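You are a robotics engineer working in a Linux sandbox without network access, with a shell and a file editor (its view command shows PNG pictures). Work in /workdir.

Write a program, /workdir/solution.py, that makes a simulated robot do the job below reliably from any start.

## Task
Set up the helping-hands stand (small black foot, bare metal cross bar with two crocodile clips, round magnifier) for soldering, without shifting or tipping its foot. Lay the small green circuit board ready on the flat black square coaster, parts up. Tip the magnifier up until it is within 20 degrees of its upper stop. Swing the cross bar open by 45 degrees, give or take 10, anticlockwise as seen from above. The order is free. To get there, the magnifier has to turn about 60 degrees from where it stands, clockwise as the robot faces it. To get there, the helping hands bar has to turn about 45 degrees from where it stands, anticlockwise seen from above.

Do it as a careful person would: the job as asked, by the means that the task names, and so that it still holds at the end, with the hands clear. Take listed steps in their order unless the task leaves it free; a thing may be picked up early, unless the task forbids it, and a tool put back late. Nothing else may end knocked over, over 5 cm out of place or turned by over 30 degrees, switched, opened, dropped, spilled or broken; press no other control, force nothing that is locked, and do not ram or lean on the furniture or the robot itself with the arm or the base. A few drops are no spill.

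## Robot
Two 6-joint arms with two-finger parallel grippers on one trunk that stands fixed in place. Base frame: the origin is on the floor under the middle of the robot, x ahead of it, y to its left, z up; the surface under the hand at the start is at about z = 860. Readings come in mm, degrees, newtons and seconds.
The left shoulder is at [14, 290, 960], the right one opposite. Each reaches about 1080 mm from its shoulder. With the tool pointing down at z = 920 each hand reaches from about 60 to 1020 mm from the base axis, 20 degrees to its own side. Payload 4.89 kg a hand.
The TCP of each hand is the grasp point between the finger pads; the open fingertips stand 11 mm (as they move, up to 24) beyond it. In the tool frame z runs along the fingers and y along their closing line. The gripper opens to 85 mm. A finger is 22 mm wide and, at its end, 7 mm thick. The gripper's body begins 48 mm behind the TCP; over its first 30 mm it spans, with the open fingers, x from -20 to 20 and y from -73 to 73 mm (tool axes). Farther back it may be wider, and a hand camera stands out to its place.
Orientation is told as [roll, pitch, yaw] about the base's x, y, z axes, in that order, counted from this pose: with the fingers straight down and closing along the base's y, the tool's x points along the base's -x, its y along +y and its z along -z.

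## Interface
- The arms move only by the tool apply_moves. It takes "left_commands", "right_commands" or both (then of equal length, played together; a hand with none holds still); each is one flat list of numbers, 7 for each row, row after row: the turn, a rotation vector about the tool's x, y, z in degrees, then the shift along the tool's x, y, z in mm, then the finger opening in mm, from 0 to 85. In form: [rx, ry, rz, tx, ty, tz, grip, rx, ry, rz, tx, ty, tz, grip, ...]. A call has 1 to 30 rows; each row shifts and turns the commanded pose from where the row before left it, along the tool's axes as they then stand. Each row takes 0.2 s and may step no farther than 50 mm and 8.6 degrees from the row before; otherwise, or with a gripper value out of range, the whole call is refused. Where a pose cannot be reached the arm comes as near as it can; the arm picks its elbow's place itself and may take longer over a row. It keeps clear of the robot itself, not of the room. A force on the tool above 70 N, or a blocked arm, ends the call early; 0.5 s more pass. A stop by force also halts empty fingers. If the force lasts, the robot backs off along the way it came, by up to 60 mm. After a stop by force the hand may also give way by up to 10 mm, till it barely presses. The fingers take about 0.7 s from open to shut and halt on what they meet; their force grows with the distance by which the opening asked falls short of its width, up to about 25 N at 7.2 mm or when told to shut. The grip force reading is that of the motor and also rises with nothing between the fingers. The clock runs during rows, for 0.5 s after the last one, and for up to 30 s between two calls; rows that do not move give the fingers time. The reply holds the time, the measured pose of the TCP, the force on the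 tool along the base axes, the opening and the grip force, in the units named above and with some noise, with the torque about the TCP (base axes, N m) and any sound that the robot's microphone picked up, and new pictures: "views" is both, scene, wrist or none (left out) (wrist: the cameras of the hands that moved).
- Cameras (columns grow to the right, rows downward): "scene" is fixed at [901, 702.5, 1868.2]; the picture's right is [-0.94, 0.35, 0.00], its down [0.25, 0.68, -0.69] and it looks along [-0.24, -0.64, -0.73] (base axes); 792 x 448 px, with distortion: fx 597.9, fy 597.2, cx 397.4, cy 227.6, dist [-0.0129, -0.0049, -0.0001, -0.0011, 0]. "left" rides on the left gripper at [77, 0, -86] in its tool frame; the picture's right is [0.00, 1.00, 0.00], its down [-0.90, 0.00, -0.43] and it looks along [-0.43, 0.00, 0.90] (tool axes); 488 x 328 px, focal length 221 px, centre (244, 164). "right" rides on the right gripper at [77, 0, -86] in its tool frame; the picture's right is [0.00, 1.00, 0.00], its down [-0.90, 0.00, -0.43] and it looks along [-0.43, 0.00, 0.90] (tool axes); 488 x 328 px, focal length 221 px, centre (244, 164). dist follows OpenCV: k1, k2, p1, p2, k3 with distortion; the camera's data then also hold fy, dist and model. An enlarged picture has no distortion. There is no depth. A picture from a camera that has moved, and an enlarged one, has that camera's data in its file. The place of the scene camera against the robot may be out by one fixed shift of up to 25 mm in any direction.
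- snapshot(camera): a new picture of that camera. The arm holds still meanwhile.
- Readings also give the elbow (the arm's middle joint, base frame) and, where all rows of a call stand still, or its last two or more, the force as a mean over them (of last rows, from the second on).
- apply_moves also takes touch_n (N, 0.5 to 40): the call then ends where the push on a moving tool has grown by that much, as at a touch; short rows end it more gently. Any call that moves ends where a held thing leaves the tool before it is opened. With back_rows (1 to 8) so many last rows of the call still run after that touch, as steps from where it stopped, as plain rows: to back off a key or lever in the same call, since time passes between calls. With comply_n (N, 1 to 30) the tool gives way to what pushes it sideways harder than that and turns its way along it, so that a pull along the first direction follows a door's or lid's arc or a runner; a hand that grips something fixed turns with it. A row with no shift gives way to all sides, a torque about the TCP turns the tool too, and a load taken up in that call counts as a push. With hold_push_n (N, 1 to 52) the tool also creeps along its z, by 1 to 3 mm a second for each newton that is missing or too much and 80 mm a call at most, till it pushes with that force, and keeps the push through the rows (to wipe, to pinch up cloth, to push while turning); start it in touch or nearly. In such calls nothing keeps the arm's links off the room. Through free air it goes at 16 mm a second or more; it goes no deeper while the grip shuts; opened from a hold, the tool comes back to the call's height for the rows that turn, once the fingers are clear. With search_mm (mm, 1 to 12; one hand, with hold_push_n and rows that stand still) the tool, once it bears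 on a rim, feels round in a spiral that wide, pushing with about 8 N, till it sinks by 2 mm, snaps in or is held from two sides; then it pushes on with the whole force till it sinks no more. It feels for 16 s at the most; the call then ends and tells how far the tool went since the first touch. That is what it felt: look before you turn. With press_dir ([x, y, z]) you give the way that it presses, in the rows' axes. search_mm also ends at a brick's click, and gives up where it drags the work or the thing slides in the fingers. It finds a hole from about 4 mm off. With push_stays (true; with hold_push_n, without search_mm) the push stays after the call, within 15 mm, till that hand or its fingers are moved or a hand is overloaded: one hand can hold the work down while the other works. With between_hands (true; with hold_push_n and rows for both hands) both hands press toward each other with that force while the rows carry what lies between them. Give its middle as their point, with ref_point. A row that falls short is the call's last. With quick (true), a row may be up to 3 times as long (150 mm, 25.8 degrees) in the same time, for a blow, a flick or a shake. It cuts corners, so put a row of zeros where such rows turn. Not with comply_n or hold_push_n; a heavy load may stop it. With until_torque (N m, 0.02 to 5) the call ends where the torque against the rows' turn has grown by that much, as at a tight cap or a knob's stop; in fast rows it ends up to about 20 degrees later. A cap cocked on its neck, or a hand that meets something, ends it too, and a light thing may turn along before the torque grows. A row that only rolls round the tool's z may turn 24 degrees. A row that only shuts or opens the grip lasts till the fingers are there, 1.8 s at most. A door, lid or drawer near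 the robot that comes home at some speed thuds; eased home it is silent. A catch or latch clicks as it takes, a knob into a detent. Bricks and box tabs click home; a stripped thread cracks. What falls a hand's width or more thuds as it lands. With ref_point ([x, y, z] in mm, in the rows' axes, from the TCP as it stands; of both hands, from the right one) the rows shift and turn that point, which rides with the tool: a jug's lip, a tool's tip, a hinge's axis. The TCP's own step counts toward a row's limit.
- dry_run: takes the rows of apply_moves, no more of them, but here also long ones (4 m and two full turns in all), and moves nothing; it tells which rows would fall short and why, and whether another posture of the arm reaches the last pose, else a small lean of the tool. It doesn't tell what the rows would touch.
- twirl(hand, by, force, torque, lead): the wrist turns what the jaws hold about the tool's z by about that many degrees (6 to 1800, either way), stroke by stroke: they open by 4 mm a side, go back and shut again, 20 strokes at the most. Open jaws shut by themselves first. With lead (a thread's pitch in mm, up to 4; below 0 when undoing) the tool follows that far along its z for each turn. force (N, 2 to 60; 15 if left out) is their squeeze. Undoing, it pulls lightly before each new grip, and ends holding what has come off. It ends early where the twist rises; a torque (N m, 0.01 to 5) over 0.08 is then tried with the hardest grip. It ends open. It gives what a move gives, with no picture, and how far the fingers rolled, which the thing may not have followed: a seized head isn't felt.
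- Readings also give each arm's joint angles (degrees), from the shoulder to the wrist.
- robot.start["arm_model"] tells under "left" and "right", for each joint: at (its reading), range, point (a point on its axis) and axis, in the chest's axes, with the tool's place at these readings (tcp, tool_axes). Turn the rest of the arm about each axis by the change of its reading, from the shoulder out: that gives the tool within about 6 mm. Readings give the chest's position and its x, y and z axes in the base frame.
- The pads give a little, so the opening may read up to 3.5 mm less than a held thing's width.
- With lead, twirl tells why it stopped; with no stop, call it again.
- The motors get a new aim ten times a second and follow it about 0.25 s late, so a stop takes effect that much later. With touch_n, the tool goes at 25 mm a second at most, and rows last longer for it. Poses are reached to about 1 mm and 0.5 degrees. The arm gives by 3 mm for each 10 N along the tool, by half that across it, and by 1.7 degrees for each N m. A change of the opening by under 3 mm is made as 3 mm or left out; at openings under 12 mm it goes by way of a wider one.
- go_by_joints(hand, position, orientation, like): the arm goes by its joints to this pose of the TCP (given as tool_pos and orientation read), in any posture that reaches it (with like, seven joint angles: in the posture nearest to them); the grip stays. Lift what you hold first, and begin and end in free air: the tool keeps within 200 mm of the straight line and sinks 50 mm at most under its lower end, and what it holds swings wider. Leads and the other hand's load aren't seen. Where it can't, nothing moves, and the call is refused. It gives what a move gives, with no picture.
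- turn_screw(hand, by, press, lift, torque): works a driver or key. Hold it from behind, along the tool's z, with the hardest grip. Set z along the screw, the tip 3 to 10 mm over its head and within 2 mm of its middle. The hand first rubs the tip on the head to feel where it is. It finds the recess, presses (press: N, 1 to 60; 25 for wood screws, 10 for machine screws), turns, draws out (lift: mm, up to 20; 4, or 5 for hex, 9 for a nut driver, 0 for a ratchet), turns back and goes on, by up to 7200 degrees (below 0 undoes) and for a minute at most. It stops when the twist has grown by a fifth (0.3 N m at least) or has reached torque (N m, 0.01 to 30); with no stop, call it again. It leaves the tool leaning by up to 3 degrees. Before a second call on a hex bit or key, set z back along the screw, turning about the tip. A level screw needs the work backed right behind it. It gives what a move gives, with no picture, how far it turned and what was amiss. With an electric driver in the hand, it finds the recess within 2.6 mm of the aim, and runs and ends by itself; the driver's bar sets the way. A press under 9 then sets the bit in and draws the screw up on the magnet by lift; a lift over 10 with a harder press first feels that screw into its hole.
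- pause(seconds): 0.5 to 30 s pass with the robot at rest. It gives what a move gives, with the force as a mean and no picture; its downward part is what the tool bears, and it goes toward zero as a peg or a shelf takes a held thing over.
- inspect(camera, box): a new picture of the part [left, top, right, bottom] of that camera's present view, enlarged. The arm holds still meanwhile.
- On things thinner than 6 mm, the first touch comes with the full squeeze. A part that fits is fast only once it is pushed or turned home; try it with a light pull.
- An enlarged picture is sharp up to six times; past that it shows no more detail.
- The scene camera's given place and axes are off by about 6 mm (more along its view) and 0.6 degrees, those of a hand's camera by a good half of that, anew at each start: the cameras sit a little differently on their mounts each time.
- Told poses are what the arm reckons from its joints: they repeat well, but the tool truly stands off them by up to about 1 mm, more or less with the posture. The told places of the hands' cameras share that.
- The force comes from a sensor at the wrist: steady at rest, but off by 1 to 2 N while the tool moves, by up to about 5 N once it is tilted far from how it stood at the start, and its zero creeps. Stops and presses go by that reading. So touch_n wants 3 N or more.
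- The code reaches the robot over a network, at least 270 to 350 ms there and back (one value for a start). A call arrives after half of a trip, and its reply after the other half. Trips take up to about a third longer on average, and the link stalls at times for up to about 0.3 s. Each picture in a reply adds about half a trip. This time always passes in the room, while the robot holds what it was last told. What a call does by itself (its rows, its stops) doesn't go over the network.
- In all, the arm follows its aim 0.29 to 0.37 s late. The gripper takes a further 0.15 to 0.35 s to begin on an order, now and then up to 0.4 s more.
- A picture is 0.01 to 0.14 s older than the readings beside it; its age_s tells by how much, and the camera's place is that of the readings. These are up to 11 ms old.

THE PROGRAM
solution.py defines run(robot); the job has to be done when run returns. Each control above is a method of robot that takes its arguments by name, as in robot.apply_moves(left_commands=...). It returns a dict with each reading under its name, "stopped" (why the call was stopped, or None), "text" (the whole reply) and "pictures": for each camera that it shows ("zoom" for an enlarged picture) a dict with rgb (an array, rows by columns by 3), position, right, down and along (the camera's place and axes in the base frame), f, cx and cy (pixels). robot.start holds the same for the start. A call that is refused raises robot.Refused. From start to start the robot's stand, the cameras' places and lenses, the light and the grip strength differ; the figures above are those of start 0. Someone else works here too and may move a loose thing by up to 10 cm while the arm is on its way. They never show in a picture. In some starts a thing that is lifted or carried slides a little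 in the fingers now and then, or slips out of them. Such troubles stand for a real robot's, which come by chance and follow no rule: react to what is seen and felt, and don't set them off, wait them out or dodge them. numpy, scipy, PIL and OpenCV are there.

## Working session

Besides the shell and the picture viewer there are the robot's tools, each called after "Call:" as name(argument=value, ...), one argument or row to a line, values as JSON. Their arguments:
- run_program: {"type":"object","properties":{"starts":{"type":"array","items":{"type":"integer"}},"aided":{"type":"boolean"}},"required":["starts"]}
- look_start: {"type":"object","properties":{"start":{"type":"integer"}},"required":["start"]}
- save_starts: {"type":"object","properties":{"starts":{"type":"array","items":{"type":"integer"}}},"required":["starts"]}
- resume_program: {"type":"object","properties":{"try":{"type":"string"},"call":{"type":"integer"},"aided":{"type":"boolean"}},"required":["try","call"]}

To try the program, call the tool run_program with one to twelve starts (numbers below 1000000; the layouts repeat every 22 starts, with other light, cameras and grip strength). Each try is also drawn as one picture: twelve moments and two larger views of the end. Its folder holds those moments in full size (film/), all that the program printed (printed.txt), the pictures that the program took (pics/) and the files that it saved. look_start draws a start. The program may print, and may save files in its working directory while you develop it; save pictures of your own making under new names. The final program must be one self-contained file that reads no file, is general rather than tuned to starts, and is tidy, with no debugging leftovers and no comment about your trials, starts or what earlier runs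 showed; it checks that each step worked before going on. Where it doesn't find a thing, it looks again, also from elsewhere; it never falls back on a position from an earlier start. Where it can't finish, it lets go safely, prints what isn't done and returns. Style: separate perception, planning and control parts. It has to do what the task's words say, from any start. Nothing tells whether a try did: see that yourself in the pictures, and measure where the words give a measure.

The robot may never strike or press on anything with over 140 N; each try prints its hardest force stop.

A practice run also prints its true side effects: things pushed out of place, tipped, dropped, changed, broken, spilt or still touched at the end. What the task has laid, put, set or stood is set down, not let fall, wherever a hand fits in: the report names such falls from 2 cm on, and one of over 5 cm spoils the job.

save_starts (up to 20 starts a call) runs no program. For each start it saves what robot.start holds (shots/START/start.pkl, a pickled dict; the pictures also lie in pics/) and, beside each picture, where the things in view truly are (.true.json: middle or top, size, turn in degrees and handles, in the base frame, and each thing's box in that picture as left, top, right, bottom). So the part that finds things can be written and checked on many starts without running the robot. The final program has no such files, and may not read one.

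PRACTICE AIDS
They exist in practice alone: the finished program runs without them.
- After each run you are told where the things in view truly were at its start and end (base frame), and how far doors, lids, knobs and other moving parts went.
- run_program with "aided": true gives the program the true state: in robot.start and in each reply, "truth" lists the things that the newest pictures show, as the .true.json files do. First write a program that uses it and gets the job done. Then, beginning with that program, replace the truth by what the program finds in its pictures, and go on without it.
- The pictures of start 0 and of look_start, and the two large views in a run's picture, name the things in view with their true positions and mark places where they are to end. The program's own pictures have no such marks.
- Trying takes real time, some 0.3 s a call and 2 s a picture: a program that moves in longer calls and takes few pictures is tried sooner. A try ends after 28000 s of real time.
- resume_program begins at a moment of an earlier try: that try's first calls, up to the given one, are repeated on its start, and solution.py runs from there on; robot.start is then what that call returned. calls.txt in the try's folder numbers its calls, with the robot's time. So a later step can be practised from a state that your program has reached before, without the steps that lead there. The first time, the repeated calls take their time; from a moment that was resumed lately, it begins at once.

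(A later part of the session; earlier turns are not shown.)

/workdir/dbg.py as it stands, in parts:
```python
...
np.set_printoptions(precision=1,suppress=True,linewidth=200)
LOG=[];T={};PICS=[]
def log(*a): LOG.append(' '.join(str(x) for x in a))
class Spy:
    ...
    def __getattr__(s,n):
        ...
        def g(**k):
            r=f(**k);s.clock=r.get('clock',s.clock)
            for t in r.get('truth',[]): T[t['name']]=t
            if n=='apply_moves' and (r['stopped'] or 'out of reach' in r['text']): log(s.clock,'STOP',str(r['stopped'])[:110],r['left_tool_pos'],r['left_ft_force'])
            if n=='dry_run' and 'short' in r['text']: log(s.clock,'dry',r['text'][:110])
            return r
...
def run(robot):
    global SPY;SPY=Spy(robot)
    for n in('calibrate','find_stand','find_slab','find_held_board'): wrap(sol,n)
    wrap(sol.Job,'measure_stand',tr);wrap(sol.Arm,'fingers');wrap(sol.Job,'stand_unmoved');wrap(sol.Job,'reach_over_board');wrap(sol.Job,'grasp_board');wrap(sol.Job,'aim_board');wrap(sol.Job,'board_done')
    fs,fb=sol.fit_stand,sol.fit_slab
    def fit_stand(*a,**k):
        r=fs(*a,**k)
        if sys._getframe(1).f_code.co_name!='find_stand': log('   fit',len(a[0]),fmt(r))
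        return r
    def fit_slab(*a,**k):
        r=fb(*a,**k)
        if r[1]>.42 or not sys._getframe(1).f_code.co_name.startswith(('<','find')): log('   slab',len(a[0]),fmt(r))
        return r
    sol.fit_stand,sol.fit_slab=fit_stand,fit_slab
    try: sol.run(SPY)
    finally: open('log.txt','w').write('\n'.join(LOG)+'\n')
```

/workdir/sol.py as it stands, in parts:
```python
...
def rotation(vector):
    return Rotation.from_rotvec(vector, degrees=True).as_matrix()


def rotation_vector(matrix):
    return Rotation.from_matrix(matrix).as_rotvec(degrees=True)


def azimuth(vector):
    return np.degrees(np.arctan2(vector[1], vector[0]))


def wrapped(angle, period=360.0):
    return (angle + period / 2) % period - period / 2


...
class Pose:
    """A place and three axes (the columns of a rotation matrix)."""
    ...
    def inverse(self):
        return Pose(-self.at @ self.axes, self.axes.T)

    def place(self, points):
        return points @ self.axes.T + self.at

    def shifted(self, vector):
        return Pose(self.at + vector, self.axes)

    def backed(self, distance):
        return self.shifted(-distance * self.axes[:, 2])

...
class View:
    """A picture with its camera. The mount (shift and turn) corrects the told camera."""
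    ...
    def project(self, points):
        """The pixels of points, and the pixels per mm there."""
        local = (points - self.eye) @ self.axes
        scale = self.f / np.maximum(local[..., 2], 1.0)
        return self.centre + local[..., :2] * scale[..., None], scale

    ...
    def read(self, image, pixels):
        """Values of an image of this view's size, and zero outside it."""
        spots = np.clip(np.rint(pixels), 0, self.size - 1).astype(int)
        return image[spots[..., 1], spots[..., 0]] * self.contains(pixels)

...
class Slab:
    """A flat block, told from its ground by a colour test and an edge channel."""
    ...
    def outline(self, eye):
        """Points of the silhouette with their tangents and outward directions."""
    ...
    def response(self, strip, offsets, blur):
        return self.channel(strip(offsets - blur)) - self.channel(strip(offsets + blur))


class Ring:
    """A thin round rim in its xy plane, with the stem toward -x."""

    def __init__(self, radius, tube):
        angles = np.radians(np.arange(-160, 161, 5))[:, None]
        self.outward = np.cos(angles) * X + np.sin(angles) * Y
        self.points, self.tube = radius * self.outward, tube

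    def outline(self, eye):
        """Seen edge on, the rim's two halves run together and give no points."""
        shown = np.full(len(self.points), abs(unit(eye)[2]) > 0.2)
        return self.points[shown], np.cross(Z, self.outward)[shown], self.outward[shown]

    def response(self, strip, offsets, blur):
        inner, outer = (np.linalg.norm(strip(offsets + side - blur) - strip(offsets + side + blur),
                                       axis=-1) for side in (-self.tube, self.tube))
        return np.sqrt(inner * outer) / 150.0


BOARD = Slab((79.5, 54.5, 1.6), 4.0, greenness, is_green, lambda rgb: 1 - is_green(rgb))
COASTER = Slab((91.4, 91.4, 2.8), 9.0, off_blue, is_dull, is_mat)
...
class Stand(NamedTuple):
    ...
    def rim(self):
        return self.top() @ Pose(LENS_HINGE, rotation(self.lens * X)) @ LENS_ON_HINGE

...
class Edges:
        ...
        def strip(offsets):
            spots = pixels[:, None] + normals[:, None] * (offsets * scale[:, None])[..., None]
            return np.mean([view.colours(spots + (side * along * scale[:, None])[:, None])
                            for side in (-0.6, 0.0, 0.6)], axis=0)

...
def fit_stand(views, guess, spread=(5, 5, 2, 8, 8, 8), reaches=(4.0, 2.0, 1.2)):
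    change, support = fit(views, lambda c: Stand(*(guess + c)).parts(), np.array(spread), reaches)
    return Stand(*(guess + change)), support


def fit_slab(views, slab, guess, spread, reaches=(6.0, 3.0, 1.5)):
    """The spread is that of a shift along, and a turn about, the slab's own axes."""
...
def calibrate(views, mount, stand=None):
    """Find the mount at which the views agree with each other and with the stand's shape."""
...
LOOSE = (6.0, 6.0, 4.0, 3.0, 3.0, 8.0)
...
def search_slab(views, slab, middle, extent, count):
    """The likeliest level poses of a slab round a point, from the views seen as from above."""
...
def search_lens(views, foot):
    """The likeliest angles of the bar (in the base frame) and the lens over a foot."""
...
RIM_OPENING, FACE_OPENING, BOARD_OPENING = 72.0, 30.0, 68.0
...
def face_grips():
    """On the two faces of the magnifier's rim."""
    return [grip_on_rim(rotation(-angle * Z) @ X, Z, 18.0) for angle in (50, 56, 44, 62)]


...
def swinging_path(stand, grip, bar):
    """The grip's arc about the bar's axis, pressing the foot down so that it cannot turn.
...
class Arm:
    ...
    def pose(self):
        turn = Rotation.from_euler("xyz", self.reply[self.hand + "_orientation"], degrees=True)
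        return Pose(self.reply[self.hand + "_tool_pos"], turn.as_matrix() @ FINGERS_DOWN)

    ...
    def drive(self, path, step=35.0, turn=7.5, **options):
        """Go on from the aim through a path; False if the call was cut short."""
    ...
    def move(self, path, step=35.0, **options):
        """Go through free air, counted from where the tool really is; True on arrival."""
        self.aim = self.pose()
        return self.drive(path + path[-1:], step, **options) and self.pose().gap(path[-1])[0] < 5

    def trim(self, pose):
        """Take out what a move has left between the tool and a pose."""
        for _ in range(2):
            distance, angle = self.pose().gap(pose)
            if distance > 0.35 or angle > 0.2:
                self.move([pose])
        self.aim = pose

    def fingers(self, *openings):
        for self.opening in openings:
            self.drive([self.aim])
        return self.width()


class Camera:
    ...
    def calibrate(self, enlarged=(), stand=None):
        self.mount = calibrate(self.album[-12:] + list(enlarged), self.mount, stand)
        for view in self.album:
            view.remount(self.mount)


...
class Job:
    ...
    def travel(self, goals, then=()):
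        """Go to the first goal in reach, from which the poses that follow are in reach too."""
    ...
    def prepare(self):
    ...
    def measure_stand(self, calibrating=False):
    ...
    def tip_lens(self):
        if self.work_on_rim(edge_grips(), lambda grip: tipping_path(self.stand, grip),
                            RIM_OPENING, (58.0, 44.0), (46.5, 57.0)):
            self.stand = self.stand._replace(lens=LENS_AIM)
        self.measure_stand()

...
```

```bash
cd /workdir && cat > t13.py <<'E'
import sol,json,numpy as np,cv2
from sol import *
from PIL import Image
np.set_printoptions(precision=1,suppress=True)
def fm(x): return '%s yaw %.1f pitch %.1f roll %.1f'%(x.at,azimuth(x.axes[:,0]),np.degrees(np.arcsin(x.axes[2,0])),np.degrees(np.arcsin(x.axes[2,1])))
def load(r,n):
    j=json.load(open(f'runs/{r}/pics/{n}_left.json'));j['rgb']=np.array(Image.open(f'runs/{r}/pics/{n}_left.png').convert('RGB'))
    return j
mount=np.array([-0.57, 2.06, 1.27, -0.01, 0.02, 0.01])
vs=[View(load('016_start13',n),mount) for n in('120','123')]
gs=search_slab(vs,BOARD,np.array([871,104,858.6+3.8]),160,3)
for g in gs: print(fm(g))
out=[]
for v in vs:
    im=cv2.resize(v.raw,None,fx=6,fy=6,interpolation=cv2.INTER_CUBIC)
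    h,s=fit_slab(vs,BOARD,gs[0],LOOSE)
    for pose,col in((gs[0],(255,0,0)),(h,(255,255,0))):
        px,_=v.project(pose.place(BOARD.outline(pose.inverse().place(v.eye))[0]))
        for q in px: cv2.circle(im,tuple(np.int32((q+.5)*6)),2,col,-1)
    c=np.int32(px.mean(0)*6);out.append(im[c[1]-270:c[1]+270,c[0]-300:c[0]+300])
Image.fromarray(np.hstack(out)).save('v/m.png')
E
python3 t13.py
```

```text
[871.  104.  862.4] yaw 120.0 pitch 0.0 roll 0.0
[873.5  76.5 862.4] yaw 45.0 pitch 0.0 roll 0.0
[856.  129.  862.4] yaw 112.5 pitch 0.0 roll 0.0
```

View /workdir/v/m.png

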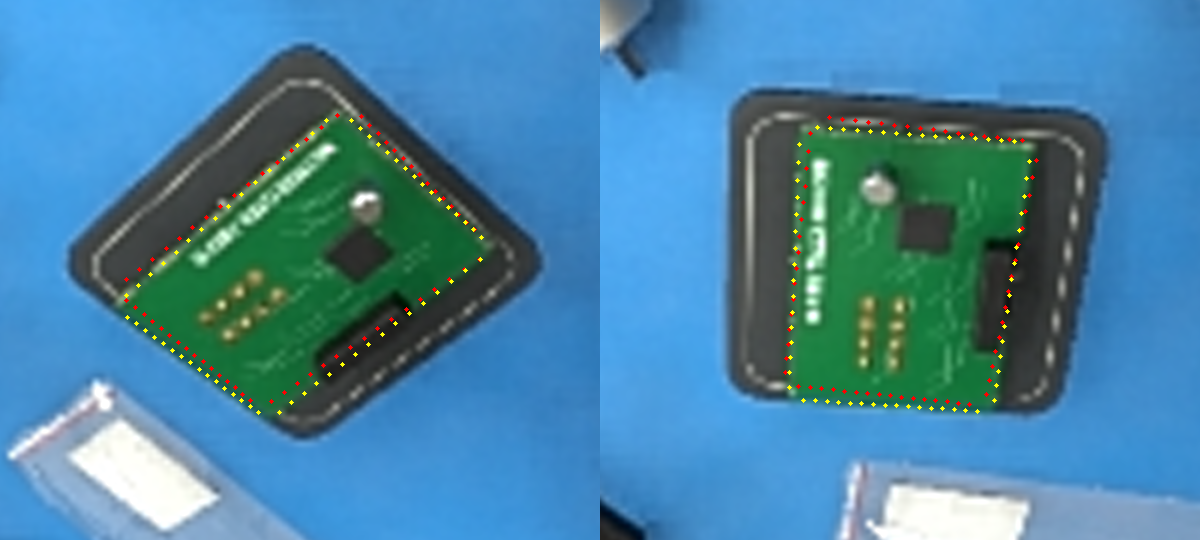

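```bash
cd /workdir && python3 - <<'E'
s=open('sol.py').read()
s=s.replace('''        return self.channel(strip(offsets - blur)) - self.channel(strip(offsets + blur))
''','''        step = self.channel(strip(offsets - blur)) - self.channel(strip(offsets + blur))
        return step * self.figure(strip(offsets - 2.5 * blur))
''')
open('sol_b.py','w').write(s)
E
cat > t14.py <<'E'
import sys,importlib,pickle,json,numpy as np
from PIL import Image
np.set_printoptions(precision=1,suppress=True)
def load(r,n):
    j=json.load(open(f'runs/{r}/pics/{n}_left.json'));j['rgb']=np.array(Image.open(f'runs/{r}/pics/{n}_left.png').convert('RGB'))
    return j
mount=np.array([-0.57, 2.06, 1.27, -0.01, 0.02, 0.01])
rng=np.random.default_rng(0)
for m in('sol','sol_b'):
    S=importlib.import_module(m);print(m)
    for names,slab,at,yaw,sp in((('120','123'),S.BOARD,(871,104,862.4),123,S.LOOSE),(('191','194'),S.BOARD,(871,104,862.4),123,S.LOOSE),(('090','094'),S.BOARD,(725,-79,862.4),90,S.LOOSE),(('120','123'),S.COASTER,(871,104,860),33,S.FLAT),(('082','086'),S.COASTER,(871,104,860),33,S.FLAT)):
        vs=[S.View(load('016_start13',n),mount) for n in names];R=[]
        for k in range(30):
            g=S.Pose(at+np.r_[rng.uniform(-3,3,2),0],S.rotation((yaw+rng.uniform(-4,4))*S.Z))
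            h,s=S.fit_slab(vs,slab,g,sp);R.append([*h.at,S.azimuth(h.axes[:,0]),np.degrees(np.arccos(h.axes[2,2])),s*100])
        R=np.array(R);print(names,np.median(R,0),'maxdev',np.abs(R-np.median(R,0)).max(0))
E
python3 t14.py; cat t10.py
```

```text
sol
('120', '123') [868.4 106.8 868.1 123.    6.   79.3] maxdev [ 2.2  3.4  2.2  1.6  5.8 22.3]
('191', '194') [870.9 104.2 866.7 123.1   1.1  81.2] maxdev [ 4.6  7.4  1.9  0.7  5.1 15.6]
('090', '094') [724.4 -78.3 863.8  90.4   1.1  94.5] maxdev [0.  0.  0.1 0.1 0.1 0. ]
('120', '123') [871.5 104.3 859.4  32.9   0.1  99.2] maxdev [0.  0.  0.  0.  0.  0.8]
('082', '086') [871.9 104.2 858.6  33.1   0.2 100. ] maxdev [0.  0.  0.1 0.1 0.  1.6]
sol_b
('120', '123') [870.5 104.  866.6 123.1   0.5  86.7] maxdev [0.  0.1 0.1 0.  0.1 0.8]
('191', '194') [870.9 104.2 866.7 123.1   1.1  82. ] maxdev [0.  0.1 0.1 0.1 0.  0.8]
('090', '094') [724.3 -78.4 863.7  90.3   1.2  91.4] maxdev [0.  0.  0.1 0.1 0.1 0. ]
('120', '123') [871.5 104.2 859.5  33.    0.1  83.6] maxdev [0.  0.  0.  0.  0.  1.6]
('082', '086') [871.9 104.2 858.6  33.1   0.2 100. ] maxdev [0.  0.  0.1 0.  0.  1.6]
import pickle,time,sol
from sol import *
np.set_printoptions(precision=2,suppress=True,linewidth=200)
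ref={0:[.76,.98,-.23],1:[-.39,1.29,-.27],2:[.21,-1.12,-.3],3:[.92,1.23,-.51],4:[-1.11,-1.72,-.88],5:[.81,2.05,0]}
def views_of(V,tags,mount,kinds=('full','foot','ring','board')):
    out=[]
    for v in V:
        if v[0] not in tags: continue
        if v[1]=='full': w=par=View(v[2],mount)
        else: w=View(v[2],mount,par)
        w.truth=v[3]
        if v[1] in kinds: out.append(w)
    return out
def truth(T):
    b=T['helping hands bar'];return np.array([*b['pivot'][:2],860,T['helping hands stand']['yaw']+90,b['now'],T['magnifier']['now']])
if __name__=='__main__':
 for s in range(6):
    V=pickle.load(open(f'runs/013_start{s}/views.pkl','rb'));t=time.time()
    vs=views_of(V,('start','survey'),np.zeros(6));mount=calibrate(vs,np.zeros(6));print(s,mount,'%.1f'%(time.time()-t));T=[v[3] for v in V if v[0]=='s0'][-1];mid=np.array([700,50,860.])
    for sl,z,n in((BOARD,3.8,'green circuit board'),(COASTER,1.4,'circuit board coaster')):
        c=search_slab(vs,sl,mid+Z*z,450,3);f=[fit_slab(vs,sl,g,FLAT) for g in c];print('  ',n[:5],[((p.at-T[n]['centre'])[:2].round(1).tolist(),round(float(q),2)) for p,q in f],'%.1f'%(time.time()-t))
    for foot in search_slab(vs,FOOT,mid+Z*3.5,450):
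        under=foot.at-Z*3.5;r=[]
        for h,l in search_lens(vs,under):
            bar=wrapped(h-azimuth(foot.axes[:,0]),90.);r.append(fit_stand(vs,Stand(*under,h-bar,bar,l)))
        x,q=max(r,key=lambda r:r[1].prod());print('   stand',np.array(x)-truth(T),q,[round(float(a[1][1]),2) for a in r])
    print('%.1f'%(time.time()-t))
```

```bash
cd /workdir && cat > t15.py <<'E'
import pickle,sys,importlib,numpy as np
np.set_printoptions(precision=2,suppress=True,linewidth=200)
S=importlib.import_module(sys.argv[1]);Z=S.Z
def views_of(V,tags,mount,kinds=('full','foot','ring','board')):
    out=[]
    for v in V:
        if v[0] not in tags: continue
        if v[1]=='full': w=par=S.View(v[2],mount)
        else: w=S.View(v[2],mount,par)
        if v[1] in kinds: out.append(w)
    return out
def truth(T):
    b=T['helping hands bar'];return np.array([*b['pivot'][:2],860,T['helping hands stand']['yaw']+90,b['now'],T['magnifier']['now']])
for s in range(6):
    V=pickle.load(open(f'runs/013_start{s}/views.pkl','rb'))
    vs=views_of(V,('start','survey'),np.zeros(6));mount=S.calibrate(vs,np.zeros(6));T=[v[3] for v in V if v[0]=='s0'][-1];mid=np.array([700,50,860.])
    o=[]
    for sl,z in((S.BOARD,3.8),(S.COASTER,1.4)):
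        o.append([round(float(S.fit_slab(vs,sl,g,S.FLAT)[1]),2) for g in S.search_slab(vs,sl,mid+Z*z,450,3)])
    r=[]
    for foot in S.search_slab(vs,S.FOOT,mid+Z*3.5,450,6):
        under=foot.at-Z*3.5;q=[]
        for h,l in S.search_lens(vs,under):
            bar=S.wrapped(h-S.azimuth(foot.axes[:,0]),90.);q.append(S.fit_stand(vs,S.Stand(*under,h-bar,bar,l)))
        r.append(max(q,key=lambda r:r[1].prod()))
    r.sort(key=lambda r:-r[1].prod())
    st=r[0][0];close=views_of(V,('s0',),mount,('foot','ring'));whole=views_of(V,('s0',),mount,('full',))
    mount=S.calibrate(vs+whole+close,mount);st,q=S.fit_stand(close,S.fit_stand(whole,st,reaches=(6.,3.))[0]);mount=S.calibrate(vs+whole+close,mount,st);st,q=S.fit_stand(close,st,reaches=(1.5,1.2))
    print(s,o,[x[1] for x in r[:2]],np.array(st)-truth(T),q)
E
python3 t15.py sol > /tmp/a & python3 t15.py sol_b > /tmp/b; wait; cat /tmp/a /tmp/b | sed 's/array//g'
```

```text
0 [[0.86, 0.37, 0.32], [0.97, 0.19, 0.16]] [([0.52, 0.82]), ([0.5 , 0.38])] [ 0.58  1.02 -0.17 -0.09 -0.36 -0.2 ] [0.66 0.79]
1 [[0.87, 0.33, 0.35], [0.91, 0.2, 0.16]] [([0.52, 0.68]), ([0.47, 0.49])] [-0.69  0.98 -0.25 -0.12 -0.01  0.11] [0.54 0.87]
2 [[0.72, 0.29, 0.28], [0.83, 0.14, 0.1]] [([0.58, 0.7 ]), ([0.35, 0.49])] [-0.15 -1.36 -0.56 -0.07 -0.41 -0.29] [0.56 0.83]
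3 [[0.84, 0.32, 0.34], [0.97, 0.43, 0.13]] [([0.79, 0.88]), ([0.48, 0.45])] [ 0.98  1.14 -0.76 -0.18  0.11  0.09] [0.65 0.81]
4 [[0.93, 0.32, 0.32], [0.92, 0.16, 0.27]] [([0.47, 0.62]), ([0.51, 0.42])] [-1.28 -1.88 -1.05 -0.   -0.5  -0.29] [0.58 0.89]
5 [[0.9, 0.36, 0.38], [0.95, 0.18, 0.11]] [([0.44, 0.88]), ([0.48, 0.54])] [ 0.57  1.84  0.03 -0.12  0.06 -0.13] [0.59 0.74]
0 [[0.87, 0.35, 0.3], [0.97, 0.18, 0.16]] [([0.44, 0.81]), ([0.4 , 0.39])] [ 0.36  0.79 -0.04 -0.46 -0.12 -0.21] [0.49 0.81]
1 [[0.91, 0.36, 0.32], [0.92, 0.12, 0.14]] [([0.43, 0.81]), ([0.35, 0.48])] [-0.76  0.86 -0.4   0.04 -0.19  0.17] [0.44 0.88]
2 [[0.72, 0.27, 0.28], [0.83, 0.11, 0.09]] [([0.51, 0.71]), ([0.34, 0.49])] [-0.04 -1.35 -0.74  0.03 -0.44 -0.28] [0.44 0.82]
3 [[0.8, 0.28, 0.28], [0.97, 0.32, 0.1]] [([0.74, 0.88]), ([0.42, 0.45])] [ 0.8   0.93 -0.98 -0.14  0.08  0.16] [0.42 0.82]
4 [[0.99, 0.32, 0.36], [0.92, 0.12, 0.28]] [([0.38, 0.62]), ([0.43, 0.51])] [-1.46 -2.09 -0.91 -0.1  -0.47 -0.23] [0.44 0.88]
5 [[0.95, 0.36, 0.36], [0.95, 0.11, 0.12]] [([0.38, 0.88]), ([0.41, 0.45])] [ 0.72  1.8  -0.17  0.04  0.01 -0.12] [0.46 0.76]
```

```bash
cd /workdir && rm sol_b.py && python3 - <<'E'
s=open('sol.py').read()
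s=s.replace('''class Ring:''','''class Board(Slab):
    """The coaster's edge on the mat is as great a step as the board's, so green must lie inside."""

    def response(self, strip, offsets, blur):
        return super().response(strip, offsets, blur) * self.figure(strip(offsets - 2.5 * blur))


class Ring:''')
s=s.replace("BOARD = Slab((79.5","BOARD = Board((79.5")
open('sol.py','w').write(s)
d=open('dbg.py').read()
d=d.replace("LOG=[];T={};PICS=[]","LOG=[];T={};CALLS=[]")
d=d.replace("            for t in r.get('truth',[]): T[t['name']]=t\n","            for t in r.get('truth',[]): T[t['name']]=t\n            CALLS.append((n,k,{a:b for a,b in r.items() if a not in('pictures','truth')},[t for t in r.get('truth',[]) if any(w in t['name'] for w in('helping','magnifier','circuit board'))]))\n")
d=d.replace("finally: open('log.txt','w').write('\\n'.join(LOG)+'\\n')","finally: open('log.txt','w').write('\\n'.join(LOG)+'\\n');pickle.dump(CALLS,open('calls.pkl','wb'))")
open('dbg.py','w').write(d)
E
cp dbg.py solution.py; tail -3 dbg.py
```

```text
    sol.fit_stand,sol.fit_slab=fit_stand,fit_slab
    try: sol.run(SPY)
    finally: open('log.txt','w').write('\n'.join(LOG)+'\n');pickle.dump(CALLS,open('calls.pkl','wb'))
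```

Call:
run_program(
  starts=[15,14],
  aided=true,
)

```text
start 15: the program ran to its end; ended at 236 s after 168 calls; force stops 0; side effects: none; picture: runs/017_start15/film.png
truly, at the start (base frame, mm): green circuit board middle [725.0, -30.0, 867.0], turned -90.0 degrees; circuit board coaster middle [871.0, 153.0, 861.0], turned -57.0 degrees; magnifier middle [850.0, 68.0, 992.0], turned to -0.0 degrees (shut -40.0, open 70.0); helping hands bar middle [842.0, 19.0, 942.0], turned to 0.0 degrees (shut -90.0, open 90.0); laptop lid middle [678.0, -273.0, 985.0], turned to 101.8 degrees (shut 0.0, open 135.0); shift key middle [544.0, -154.0, 871.0], slid to -0.0 (shut 0.0, open 1.0); ctrl key middle [525.0, -144.0, 871.0], slid to -0.0 (shut 0.0, open 1.0); caps key middle [564.0, -149.0, 871.0], slid to -0.0 (shut 0.0, open 1.0); fn key middle [524.0, -165.0, 871.0], slid to -0.0 (shut 0.0, open 1.0); a key middle [563.0, -175.0, 871.0], slid to -0.0 (shut 0.0, open 1.0); z key middle [544.0, -185.0, 871.0], slid to -0.0 (shut 0.0, open 1.0); menu key middle [524.0, -185.0, 871.0], slid to -0.0 (shut 0.0, open 1.0); tab key middle [583.0, -147.0, 871.0], slid to -0.0 (shut 0.0, open 1.0); q key middle [583.0, -171.0, 871.0], slid to -0.0 (shut 0.0, open 1.0); s key middle [563.0, -195.0, 871.0], slid to -0.0 (shut 0.0, open 1.0); x key middle [544.0, -204.0, 871.0], slid to -0.0 (shut 0.0, open 1.0)
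truly, at the end (base frame, mm): green circuit board middle [871.0, 153.0, 870.0], turned -57.0 degrees; circuit board coaster middle [871.0, 153.0, 861.0], turned -57.0 degrees; magnifier middle [833.0, 23.0, 1004.0], turned to 61.9 degrees (shut -40.0, open 70.0); helping hands bar middle [837.0, 16.0, 942.0], turned to 43.4 degrees (shut -90.0, open 90.0); emergency stop button middle [656.0, 273.0, 925.0], slid to 0.0 (shut 0.0, open 5.0); rig wire middle [731.0, 166.0, 901.0]; rig wire middle [588.0, 48.0, 916.0]; rig wire middle [647.0, 53.0, 909.0]; rig wire middle [645.0, 200.0, 879.0]; rig wire middle [652.0, 49.0, 908.0]; rig wire middle [585.0, 56.0, 905.0]; rig wire middle [579.0, 176.0, 877.0]; rig wire middle [568.0, 197.0, 879.0]; fume extractor switch middle [795.0, 299.0, 949.0], turned to -12.0 degrees (shut -12.0, open 12.0); rig wire middle [646.0, 40.0, 905.0]; rig wire middle [563.0, 198.0, 879.0]
truly, parts that move: magnifier turns from -40 (shut) to 70 (open) degrees: -0 at the start, -1.6 to 61.9 on the way, 61.9 at the end; helping hands bar turns from -90 (shut) to 90 (open) degrees: 0 at the start, 0 to 43.4 on the way, 43.4 at the end; laptop lid turns from 0 (shut) to 135 (open) degrees: 101.8 at the start, 101.8 to 101.8 on the way, 101.8 at the end; shift key slides from 0 (shut) to 1 (open) mm: -0 at the start, -0 to -0 on the way, -0 at the end; ctrl key slides from 0 (shut) to 1 (open) mm: -0 at the start, -0 to -0 on the way, -0 at the end; caps key slides from 0 (shut) to 1 (open) mm: -0 at the start, -0 to -0 on the way, -0 at the end; fn key slides from 0 (shut) to 1 (open) mm: -0 at the start, -0 to -0 on the way, -0 at the end; a key slides from 0 (shut) to 1 (open) mm: -0 at the start, -0 to -0 on the way, -0 at the end
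Done.

start 14: the program ran to its end; ended at 211 s after 146 calls; force stops 0; side effects: none; picture: runs/017_start14/film.png
truly, at the start (base frame, mm): green circuit board middle [675.0, -130.0, 867.0], turned -90.0 degrees; circuit board coaster middle [822.0, 53.0, 861.0], turned -57.0 degrees; magnifier middle [800.0, -32.0, 992.0], turned to -0.0 degrees (shut -40.0, open 70.0); helping hands bar middle [792.0, -81.0, 942.0], turned to 0.0 degrees (shut -90.0, open 90.0); laptop lid middle [628.0, -373.0, 985.0], turned to 101.8 degrees (shut 0.0, open 135.0); current knob middle [872.0, -304.0, 1232.0], turned to 120.0 degrees (shut 0.0, open 300.0); voltage knob middle [872.0, -256.0, 1232.0], turned to 30.0 degrees (shut 0.0, open 300.0); emergency stop button middle [606.0, 173.0, 925.0], slid to 0.0 (shut 0.0, open 5.0); rig wire middle [513.0, 98.0, 879.0]; rig wire middle [518.0, 97.0, 879.0]; encoder wire middle [479.0, 117.0, 871.0]; function key middle [568.0, -303.0, 871.0], slid to -0.0 (shut 0.0, open 1.0); function key middle [568.0, -283.0, 871.0], slid to -0.0 (shut 0.0, open 1.0); function key middle [568.0, -323.0, 871.0], slid to -0.0 (shut 0.0, open 1.0); rig wire middle [529.0, 76.0, 877.0]; three key middle [552.0, -300.0, 871.0], slid to -0.0 (shut 0.0, open 1.0)
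truly, at the end (base frame, mm): green circuit board middle [821.0, 53.0, 870.0], turned -57.0 degrees; circuit board coaster middle [822.0, 53.0, 861.0], turned -57.0 degrees; magnifier middle [783.0, -76.0, 1004.0], turned to 62.3 degrees (shut -40.0, open 70.0); helping hands bar middle [787.0, -84.0, 942.0], turned to 43.3 degrees (shut -90.0, open 90.0); emergency stop button middle [606.0, 173.0, 925.0], slid to 0.0 (shut 0.0, open 5.0); fume extractor switch middle [745.0, 199.0, 949.0], turned to -12.0 degrees (shut -12.0, open 12.0); fume extractor middle [698.0, 244.0, 930.0], turned -51.0 degrees; extractor fan middle [710.0, 253.0, 921.0], turned to 0.0 degrees (shut 0.0, open 360.0); emergency stop switch middle [606.0, 173.0, 887.0], turned -96.0 degrees; temperature dial middle [919.0, 140.0, 1223.0], turned to 60.0 degrees (shut 0.0, open 300.0); rig wire middle [681.0, 66.0, 901.0]; rig wire middle [595.0, 100.0, 879.0]; encoder wire middle [687.0, 80.0, 887.0]; connector lever middle [587.0, 200.0, 869.0], turned to -0.0 degrees (shut 0.0, open 85.0); motor rig switch middle [583.0, 125.0, 873.0], turned to -12.0 degrees (shut -12.0, open 12.0); connector lever middle [579.0, 170.0, 869.0], turned to -0.0 degrees (shut 0.0, open 85.0)
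truly, parts that move: magnifier turns from -40 (shut) to 70 (open) degrees: -0 at the start, -0 to 62.5 on the way, 62.3 at the end; helping hands bar turns from -90 (shut) to 90 (open) degrees: 0 at the start, -0.2 to 43.3 on the way, 43.3 at the end; laptop lid turns from 0 (shut) to 135 (open) degrees: 101.8 at the start, 101.8 to 101.8 on the way, 101.8 at the end; current knob turns from 0 (shut) to 300 (open) degrees: 120 at the start, 120 to 120 on the way, 120 at the end; voltage knob turns from 0 (shut) to 300 (open) degrees: 30 at the start, 30 to 30 on the way, 30 at the end; emergency stop button slides from 0 (shut) to 5 (open) mm: 0 at the start, 0 to 0 on the way, 0 at the end; function key slides from 0 (shut) to 1 (open) mm: -0 at the start, -0 to -0 on the way, -0 at the end; three key slides from 0 (shut) to 1 (open) mm: -0 at the start, -0 to -0 on the way, -0 at the end
Done.
```

```bash
cd /workdir && cat > cl.py <<'E'
import pickle,sys,numpy as np
np.set_printoptions(precision=1,suppress=True,linewidth=220)
C=pickle.load(open(f'runs/{sys.argv[1]}/calls.pkl','rb'));a,b=float(sys.argv[2]),float(sys.argv[3]);last=0
for i,(n,k,r,T) in enumerate(C):
    c=r.get('clock',last)
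    if a<=c<=b and n=='apply_moves':
        rows=len(k.get('left_commands',[]))//7
        extra=r['text'].split('\n')[0][:int(sys.argv[4])] if len(sys.argv)>4 else ''
        print(i+1,c,'dt%.1f'%(c-last),'rows',rows,np.array(r['left_tool_pos']),np.array(r['left_orientation']),'F',np.array(r['left_ft_force']),'J',np.array(r['left_joint angles']).round(0),'w',r['left_gripper_width'],extra)
    last=c
E
grep -v '^   ' runs/017_start15/log.txt | cut -c1-150 | sed -n '5,60p'; grep -E 'measure_stand|fingers' runs/017_start14/log.txt | cut -c1-150
```

```text
35.8 measure_stand None [841.9  12.8 860.4  -7.9  -0.5  -0.4] TRUE [842.0, 11.0, 938.0] yaw -98.0 bar 0.0 mag -0.0 cpu 3.5
43.1 stand_unmoved True  cpu 0.0
53.9 fingers 50.80  cpu 0.0
61.2 fingers 71.50  cpu 0.0
81.2 measure_stand None [841.9  12.4 860.3  -7.8   0.7  59.7] TRUE [842.0, 11.0, 938.0] yaw -98.0 bar 0.6 mag 60.0 cpu 0.2
81.2 find_slab [871.6 155.1 861.3] yaw 33.0 tilt 0.8  cpu 2.5
91.8 find_slab [871.8 154.6 860.7] yaw 33.0 tilt 0.3  cpu 0.1
91.8 find_slab [725.  -28.2 864.2] yaw 90.0 tilt 0.9  cpu 4.2
103.7 find_slab [725.4 -28.7 863.8] yaw 90.3 tilt 1.4  cpu 0.1
103.7 board_done False  cpu 6.9
109.3 reach_over_board ([12.8 -0.  18.1] yaw -0.0 tilt 8.0, [871.9 154.6 865.9] yaw 123.0 tilt 0.3, ([725.5 -16.3 910.2] yaw 90.4 tilt 6.6, [773.8 140
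117.5 fingers 55.20  cpu 0.0
117.5 grasp_board True  cpu 0.0
119.3 STOP stopped in row 6 (left hand): the held thing left the tool; the commanded pose is now the measured one [733.5, 9.8, 910.1] [0.1, -0.3, 0.5]
120.9 fingers 68.30  cpu 0.0
131.0 find_slab [871.5 154.9 861.1] yaw 32.9 tilt 0.3  cpu 0.1
138.0 find_slab [724.1 -25.4 864.9] yaw 92.3 tilt 3.1  cpu 0.2
138.0 board_done False  cpu 0.3
143.2 reach_over_board ([12.8 -0.  18.1] yaw -0.0 tilt 8.0, [871.5 154.9 866.3] yaw 122.9 tilt 0.3, ([724.5 -13.1 911.2] yaw 92.6 tilt 7.1, [773.8 142
150.9 fingers 54.70  cpu 0.0
150.9 grasp_board True  cpu 0.0
157.0 find_held_board [872.2 155.4 893.5] yaw 122.9 tilt 4.0  cpu 0.0
159.5 aim_board True  cpu 0.0
161.6 STOP stopped in row 6 (left hand): the force on the tool changed by as much as was asked; the commanded pose now li [863.3, 165.4, 887.3] [0.0, 
163.4 fingers 68.10  cpu 0.0
172.7 find_slab [872.1 154.7 860.5] yaw 32.9 tilt 0.3  cpu 0.1
179.3 find_slab [869.6 155.2 870.1] yaw 123.0 tilt 0.6  cpu 0.2
179.3 board_done True  cpu 0.3
182.7 stand_unmoved True  cpu 0.0
193.3 fingers 3.90  cpu 0.0
198.4 fingers 29.90  cpu 0.0
216.9 measure_stand None [842.5  12.3 860.8  -6.2  43.2  62.2] TRUE [843.0, 11.0, 938.0] yaw -96.0 bar 43.4 mag 61.9 cpu 0.2
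225.2 find_slab [871.8 154.7 860.8] yaw 33.0 tilt 0.3  cpu 0.1
232.3 find_slab [869.5 155.3 870.1] yaw 123.1 tilt 0.8  cpu 0.1
232.3 board_done True  cpu 0.3
37.5 measure_stand None [793.3 -88.2 861.3  -8.1  -0.2   0.3] TRUE [792.0, -89.0, 938.0] yaw -98.0 bar 0.0 mag -0.0 cpu 2.2
55.8 fingers 50.70  cpu 0.0
63.5 fingers 72.50  cpu 0.0
84.9 measure_stand None [793.  -88.2 861.4  -8.8   0.3  61.5] TRUE [792.0, -89.0, 938.0] yaw -99.0 bar -0.2 mag 61.3 cpu 0.2
122.4 fingers 54.80  cpu 0.0
135.2 fingers 67.70  cpu 0.0
166.2 fingers 4.10  cpu 0.0
171.3 fingers 30.00  cpu 0.0
191.2 measure_stand None [793.  -88.3 861.6  -7.6  43.4  62.2] TRUE [792.0, -89.0, 938.0] yaw -98.0 bar 43.3 mag 62.3 cpu 0.2
```

```bash
cd /workdir && python3 cl.py 017_start15 186 201; cat > solution.py <<'E'
def run(robot):
    r=robot.start
    print(r['text'][:300]); print({k:v for k,v in r.items() if k.startswith('left') or k=='clock'})
    print([t for t in r.get('truth',[]) if 'helping' in t['name']])
E
```

```text
127 187.5 dt4.8 rows 9 [ 836.2   38.9 1019. ] [ 15.9 -38.4 -74.2] F [-1.5 -1.2  2. ] J [ 10.  38.   0.  74. 146.  66. -51.] w 29.9 
128 188.9 dt1.4 rows 2 [ 836.2   39.  1019.1] [ 16.5 -38.7 -74.6] F [-1.3 -1.1  1.8] J [ 10.  38.   0.  74. 147.  65. -51.] w 29.9 
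129 190.2 dt1.3 rows 2 [ 836.2   38.7 1019.8] [ 15.9 -38.4 -73.7] F [-1.4 -1.3  1.4] J [ 10.  38.   0.  74. 146.  66. -50.] w 29.9 
130 191.8 dt1.6 rows 1 [ 837.3   38.5 1020.1] [ 15.9 -38.4 -73.7] F [-1.4 -1.6  1.7] J [ 10.  38.   0.  74. 146.  66. -50.] w 12.0 
131 193.3 dt1.5 rows 1 [ 837.2   38.4 1020. ] [ 15.8 -38.4 -73.7] F [-2.3 -1.9  1.7] J [ 10.  38.   0.  74. 146.  66. -50.] w 3.9 
132 196.6 dt3.3 rows 12 [ 820.6   27.7 1019.2] [ 16.  -38.7 -30. ] F [ 0.  -2.6 -0.1] J [ 21.  38.   0.  76. 154. 100.  -7.] w 3.9 
133 198.4 dt1.8 rows 1 [ 820.6   27.7 1019.3] [ 15.9 -38.2 -30. ] F [-1.1 -2.2 -0.1] J [ 21.  38.   0.  75. 153. 100.  -7.] w 29.9 
134 200.7 dt2.3 rows 7 [ 768.3   33.3 1079.4] [ 15.9 -38.2 -30. ] F [-1.1 -2.1 -0.2] J [ 22.  29.   0.  81. 150. 101.  -6.] w 29.9 
```

Call:
resume_program(
  try="016_start15",
  call=108,
)

```text
start 15: the program ran to its end; ended at 162 s after 0 calls; force stops 0; side effects: magnifier is still touched; picture: runs/018_start15/film.png
truly, at the start (base frame, mm): green circuit board middle [725.0, -30.0, 867.0], turned -90.0 degrees; circuit board coaster middle [871.0, 153.0, 861.0], turned -57.0 degrees; magnifier middle [850.0, 68.0, 992.0], turned to -0.0 degrees (shut -40.0, open 70.0); helping hands bar middle [842.0, 19.0, 942.0], turned to 0.0 degrees (shut -90.0, open 90.0); laptop lid middle [678.0, -273.0, 985.0], turned to 101.8 degrees (shut 0.0, open 135.0); shift key middle [544.0, -154.0, 871.0], slid to -0.0 (shut 0.0, open 1.0); ctrl key middle [525.0, -144.0, 871.0], slid to -0.0 (shut 0.0, open 1.0); caps key middle [564.0, -149.0, 871.0], slid to -0.0 (shut 0.0, open 1.0); fn key middle [524.0, -165.0, 871.0], slid to -0.0 (shut 0.0, open 1.0); a key middle [563.0, -175.0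, 871.0], slid to -0.0 (shut 0.0, open 1.0); z key middle [544.0, -185.0, 871.0], slid to -0.0 (shut 0.0, open 1.0); menu key middle [524.0, -185.0, 871.0], slid to -0.0 (shut 0.0, open 1.0); tab key middle [583.0, -147.0, 871.0], slid to -0.0 (shut 0.0, open 1.0); q key middle [583.0, -171.0, 871.0], slid to -0.0 (shut 0.0, open 1.0); s key middle [563.0, -195.0, 871.0], slid to -0.0 (shut 0.0, open 1.0); x key middle [544.0, -204.0, 871.0], slid to -0.0 (shut 0.0, open 1.0)
truly, at the end (base frame, mm): green circuit board middle [872.0, 153.0, 870.0], turned -57.0 degrees; circuit board coaster middle [871.0, 153.0, 861.0], turned -57.0 degrees; magnifier middle [832.0, 26.0, 1006.0], turned to 61.2 degrees (shut -40.0, open 70.0); helping hands bar middle [835.0, 19.0, 943.0], turned to 44.5 degrees (shut -90.0, open 90.0); crocodile clip jaw middle [853.0, 18.0, 953.0], turned to -0.0 degrees (shut 0.0, open 25.0); crocodile clip middle [857.0, 12.0, 948.0], turned to -0.2 degrees (shut -50.0, open 50.0); crocodile clip middle [793.0, 41.0, 921.0], turned to -0.1 degrees (shut -50.0, open 50.0); crocodile clip jaw middle [785.0, 41.0, 922.0], turned to -0.0 degrees (shut 0.0, open 25.0); helping hands stand middle [840.0, 15.0, 894.0], turned -98.0 degrees; brass wool tin middle [800.0, -60.0, 876.0], turned -90.0 degrees; sleeve offcut middle [799.0, 89.0, 861.0], turned -45.0 degrees; test lead middle [925.0, -140.0, 1020.0]; wire spool middle [895.0, -111.0, 898.0], turned -82.0 degrees; rig wire middle [652.0, 49.0, 908.0]; rig wire middle [731.0, 166.0, 901.0]; motor shaft middle [785.0, 164.0, 872.0], turned to -0.0 degrees (shut 0.0, open 360.0)
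truly, parts that move: magnifier turns from -40 (shut) to 70 (open) degrees: -0 at the start, -2 to 61.4 on the way, 61.2 at the end; helping hands bar turns from -90 (shut) to 90 (open) degrees: 0 at the start, 0 to 44.5 on the way, 44.5 at the end; laptop lid turns from 0 (shut) to 135 (open) degrees: 101.8 at the start, 101.8 to 101.8 on the way, 101.8 at the end; shift key slides from 0 (shut) to 1 (open) mm: -0 at the start, -0 to -0 on the way, -0 at the end; ctrl key slides from 0 (shut) to 1 (open) mm: -0 at the start, -0 to -0 on the way, -0 at the end; caps key slides from 0 (shut) to 1 (open) mm: -0 at the start, -0 to -0 on the way, -0 at the end; fn key slides from 0 (shut) to 1 (open) mm: -0 at the start, -0 to -0 on the way, -0 at the end; a key slides from 0 (shut) to 1 (open) mm: -0 at the start, -0 to -0 on the way, -0 at the end
clock: 161.6
left_tool_pos: [819.7, 27.8, 1019.7]
left_orientation: [16.7, -37.5, -31.4]
left_ft_force: [-0.6, -2.3, -0.9]
left_wrist_torque: [0.26, -0.09, 0.21]
left_gripper_width: 3.9
left_grip_force: 16.8
left_joint angles: [21.2, 38.0, 0.0, 75.3, 152.7, 100.4, -8.2]
left_elbow: [301.0, 318.9, 12
{'clock': 161.6, 'left_tool_pos': [819.7, 27.8, 1019.7], 'left_orientation': [16.7, -37.5, -31.4], 'left_ft_force': [-0.6, -2.3, -0.9], 'left_wrist_torque': [0.26, -0.09, 0.21], 'left_gripper_width': 3.9, 'left_grip_force': 16.8, 'left_joint angles': [21.2, 38.0, 0.0, 75.3, 152.7, 100.4, -8.2], 'left_elbow': [301.0, 318.9, 1295.0], "left joints allow a turn about the tool's z of": [160.0, -180.0]}
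[]
```

```bash
cd /workdir && cat > exp1.py <<'E'
import sys,pickle; sys.path.insert(0,'/workdir')
import numpy as np, sol
from sol import *
np.set_printoptions(precision=1,suppress=True,linewidth=200)
def run(robot):
    L=[]
    job=Job(robot);job.STAND_SIGHTS=((-60,30),(15,22),(-24,14));job.prepare();job.tip_lens();arm=job.arm
    try:
      for k,mode in enumerate(['B2.5','B2.5','C','C','B4','B4','G','A','A']):
        before=job.stand;bar=45. if before.bar<20 else 0.
        arm.opening=FACE_OPENING
        for grip in face_grips():
            pose,path=job.stand.rim()@grip,swinging_path(job.stand,grip,bar)
            if job.travel([pose.backed(80)],[pose]+path): break
        arm.move([pose],step=10.,touch_n=6);arm.trim(pose);e0=pose.inverse()@arm.pose()
        f0=np.array(arm.reply['left_ft_force'])
        arm.fingers(12.,0.);note=''
        if mode=='A': arm.drive(path,turn=8.5)
        elif mode!='G':
            arm.drive(path[:-2],turn=8.5)
            d=arm.pose();note='defl %s rot %s F %s'%(d.at-arm.aim.at,rotation_vector(d.axes@arm.aim.axes.T),np.array(arm.reply['left_ft_force'])-f0)
            if mode[0]=='B': arm.drive([arm.pose().shifted(-float(mode[1:])*Z)]);note+=' -> F %s'%(np.array(arm.reply['left_ft_force'])-f0)
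        arm.fingers(FACE_OPENING);arm.move([arm.pose().backed(80)],step=15.)
        if mode!='G': job.stand=job.stand._replace(bar=bar)
        job.measure_stand()
        L.append('%s to %d: d %s err0 %s %s'%(mode,bar,np.array(job.stand)-np.array(before),rotation_vector(e0.axes),note))
    finally: open('log.txt','w').write('\n'.join(L)+'\n')
E
cp exp1.py solution.py
```

```text
(no output)
```

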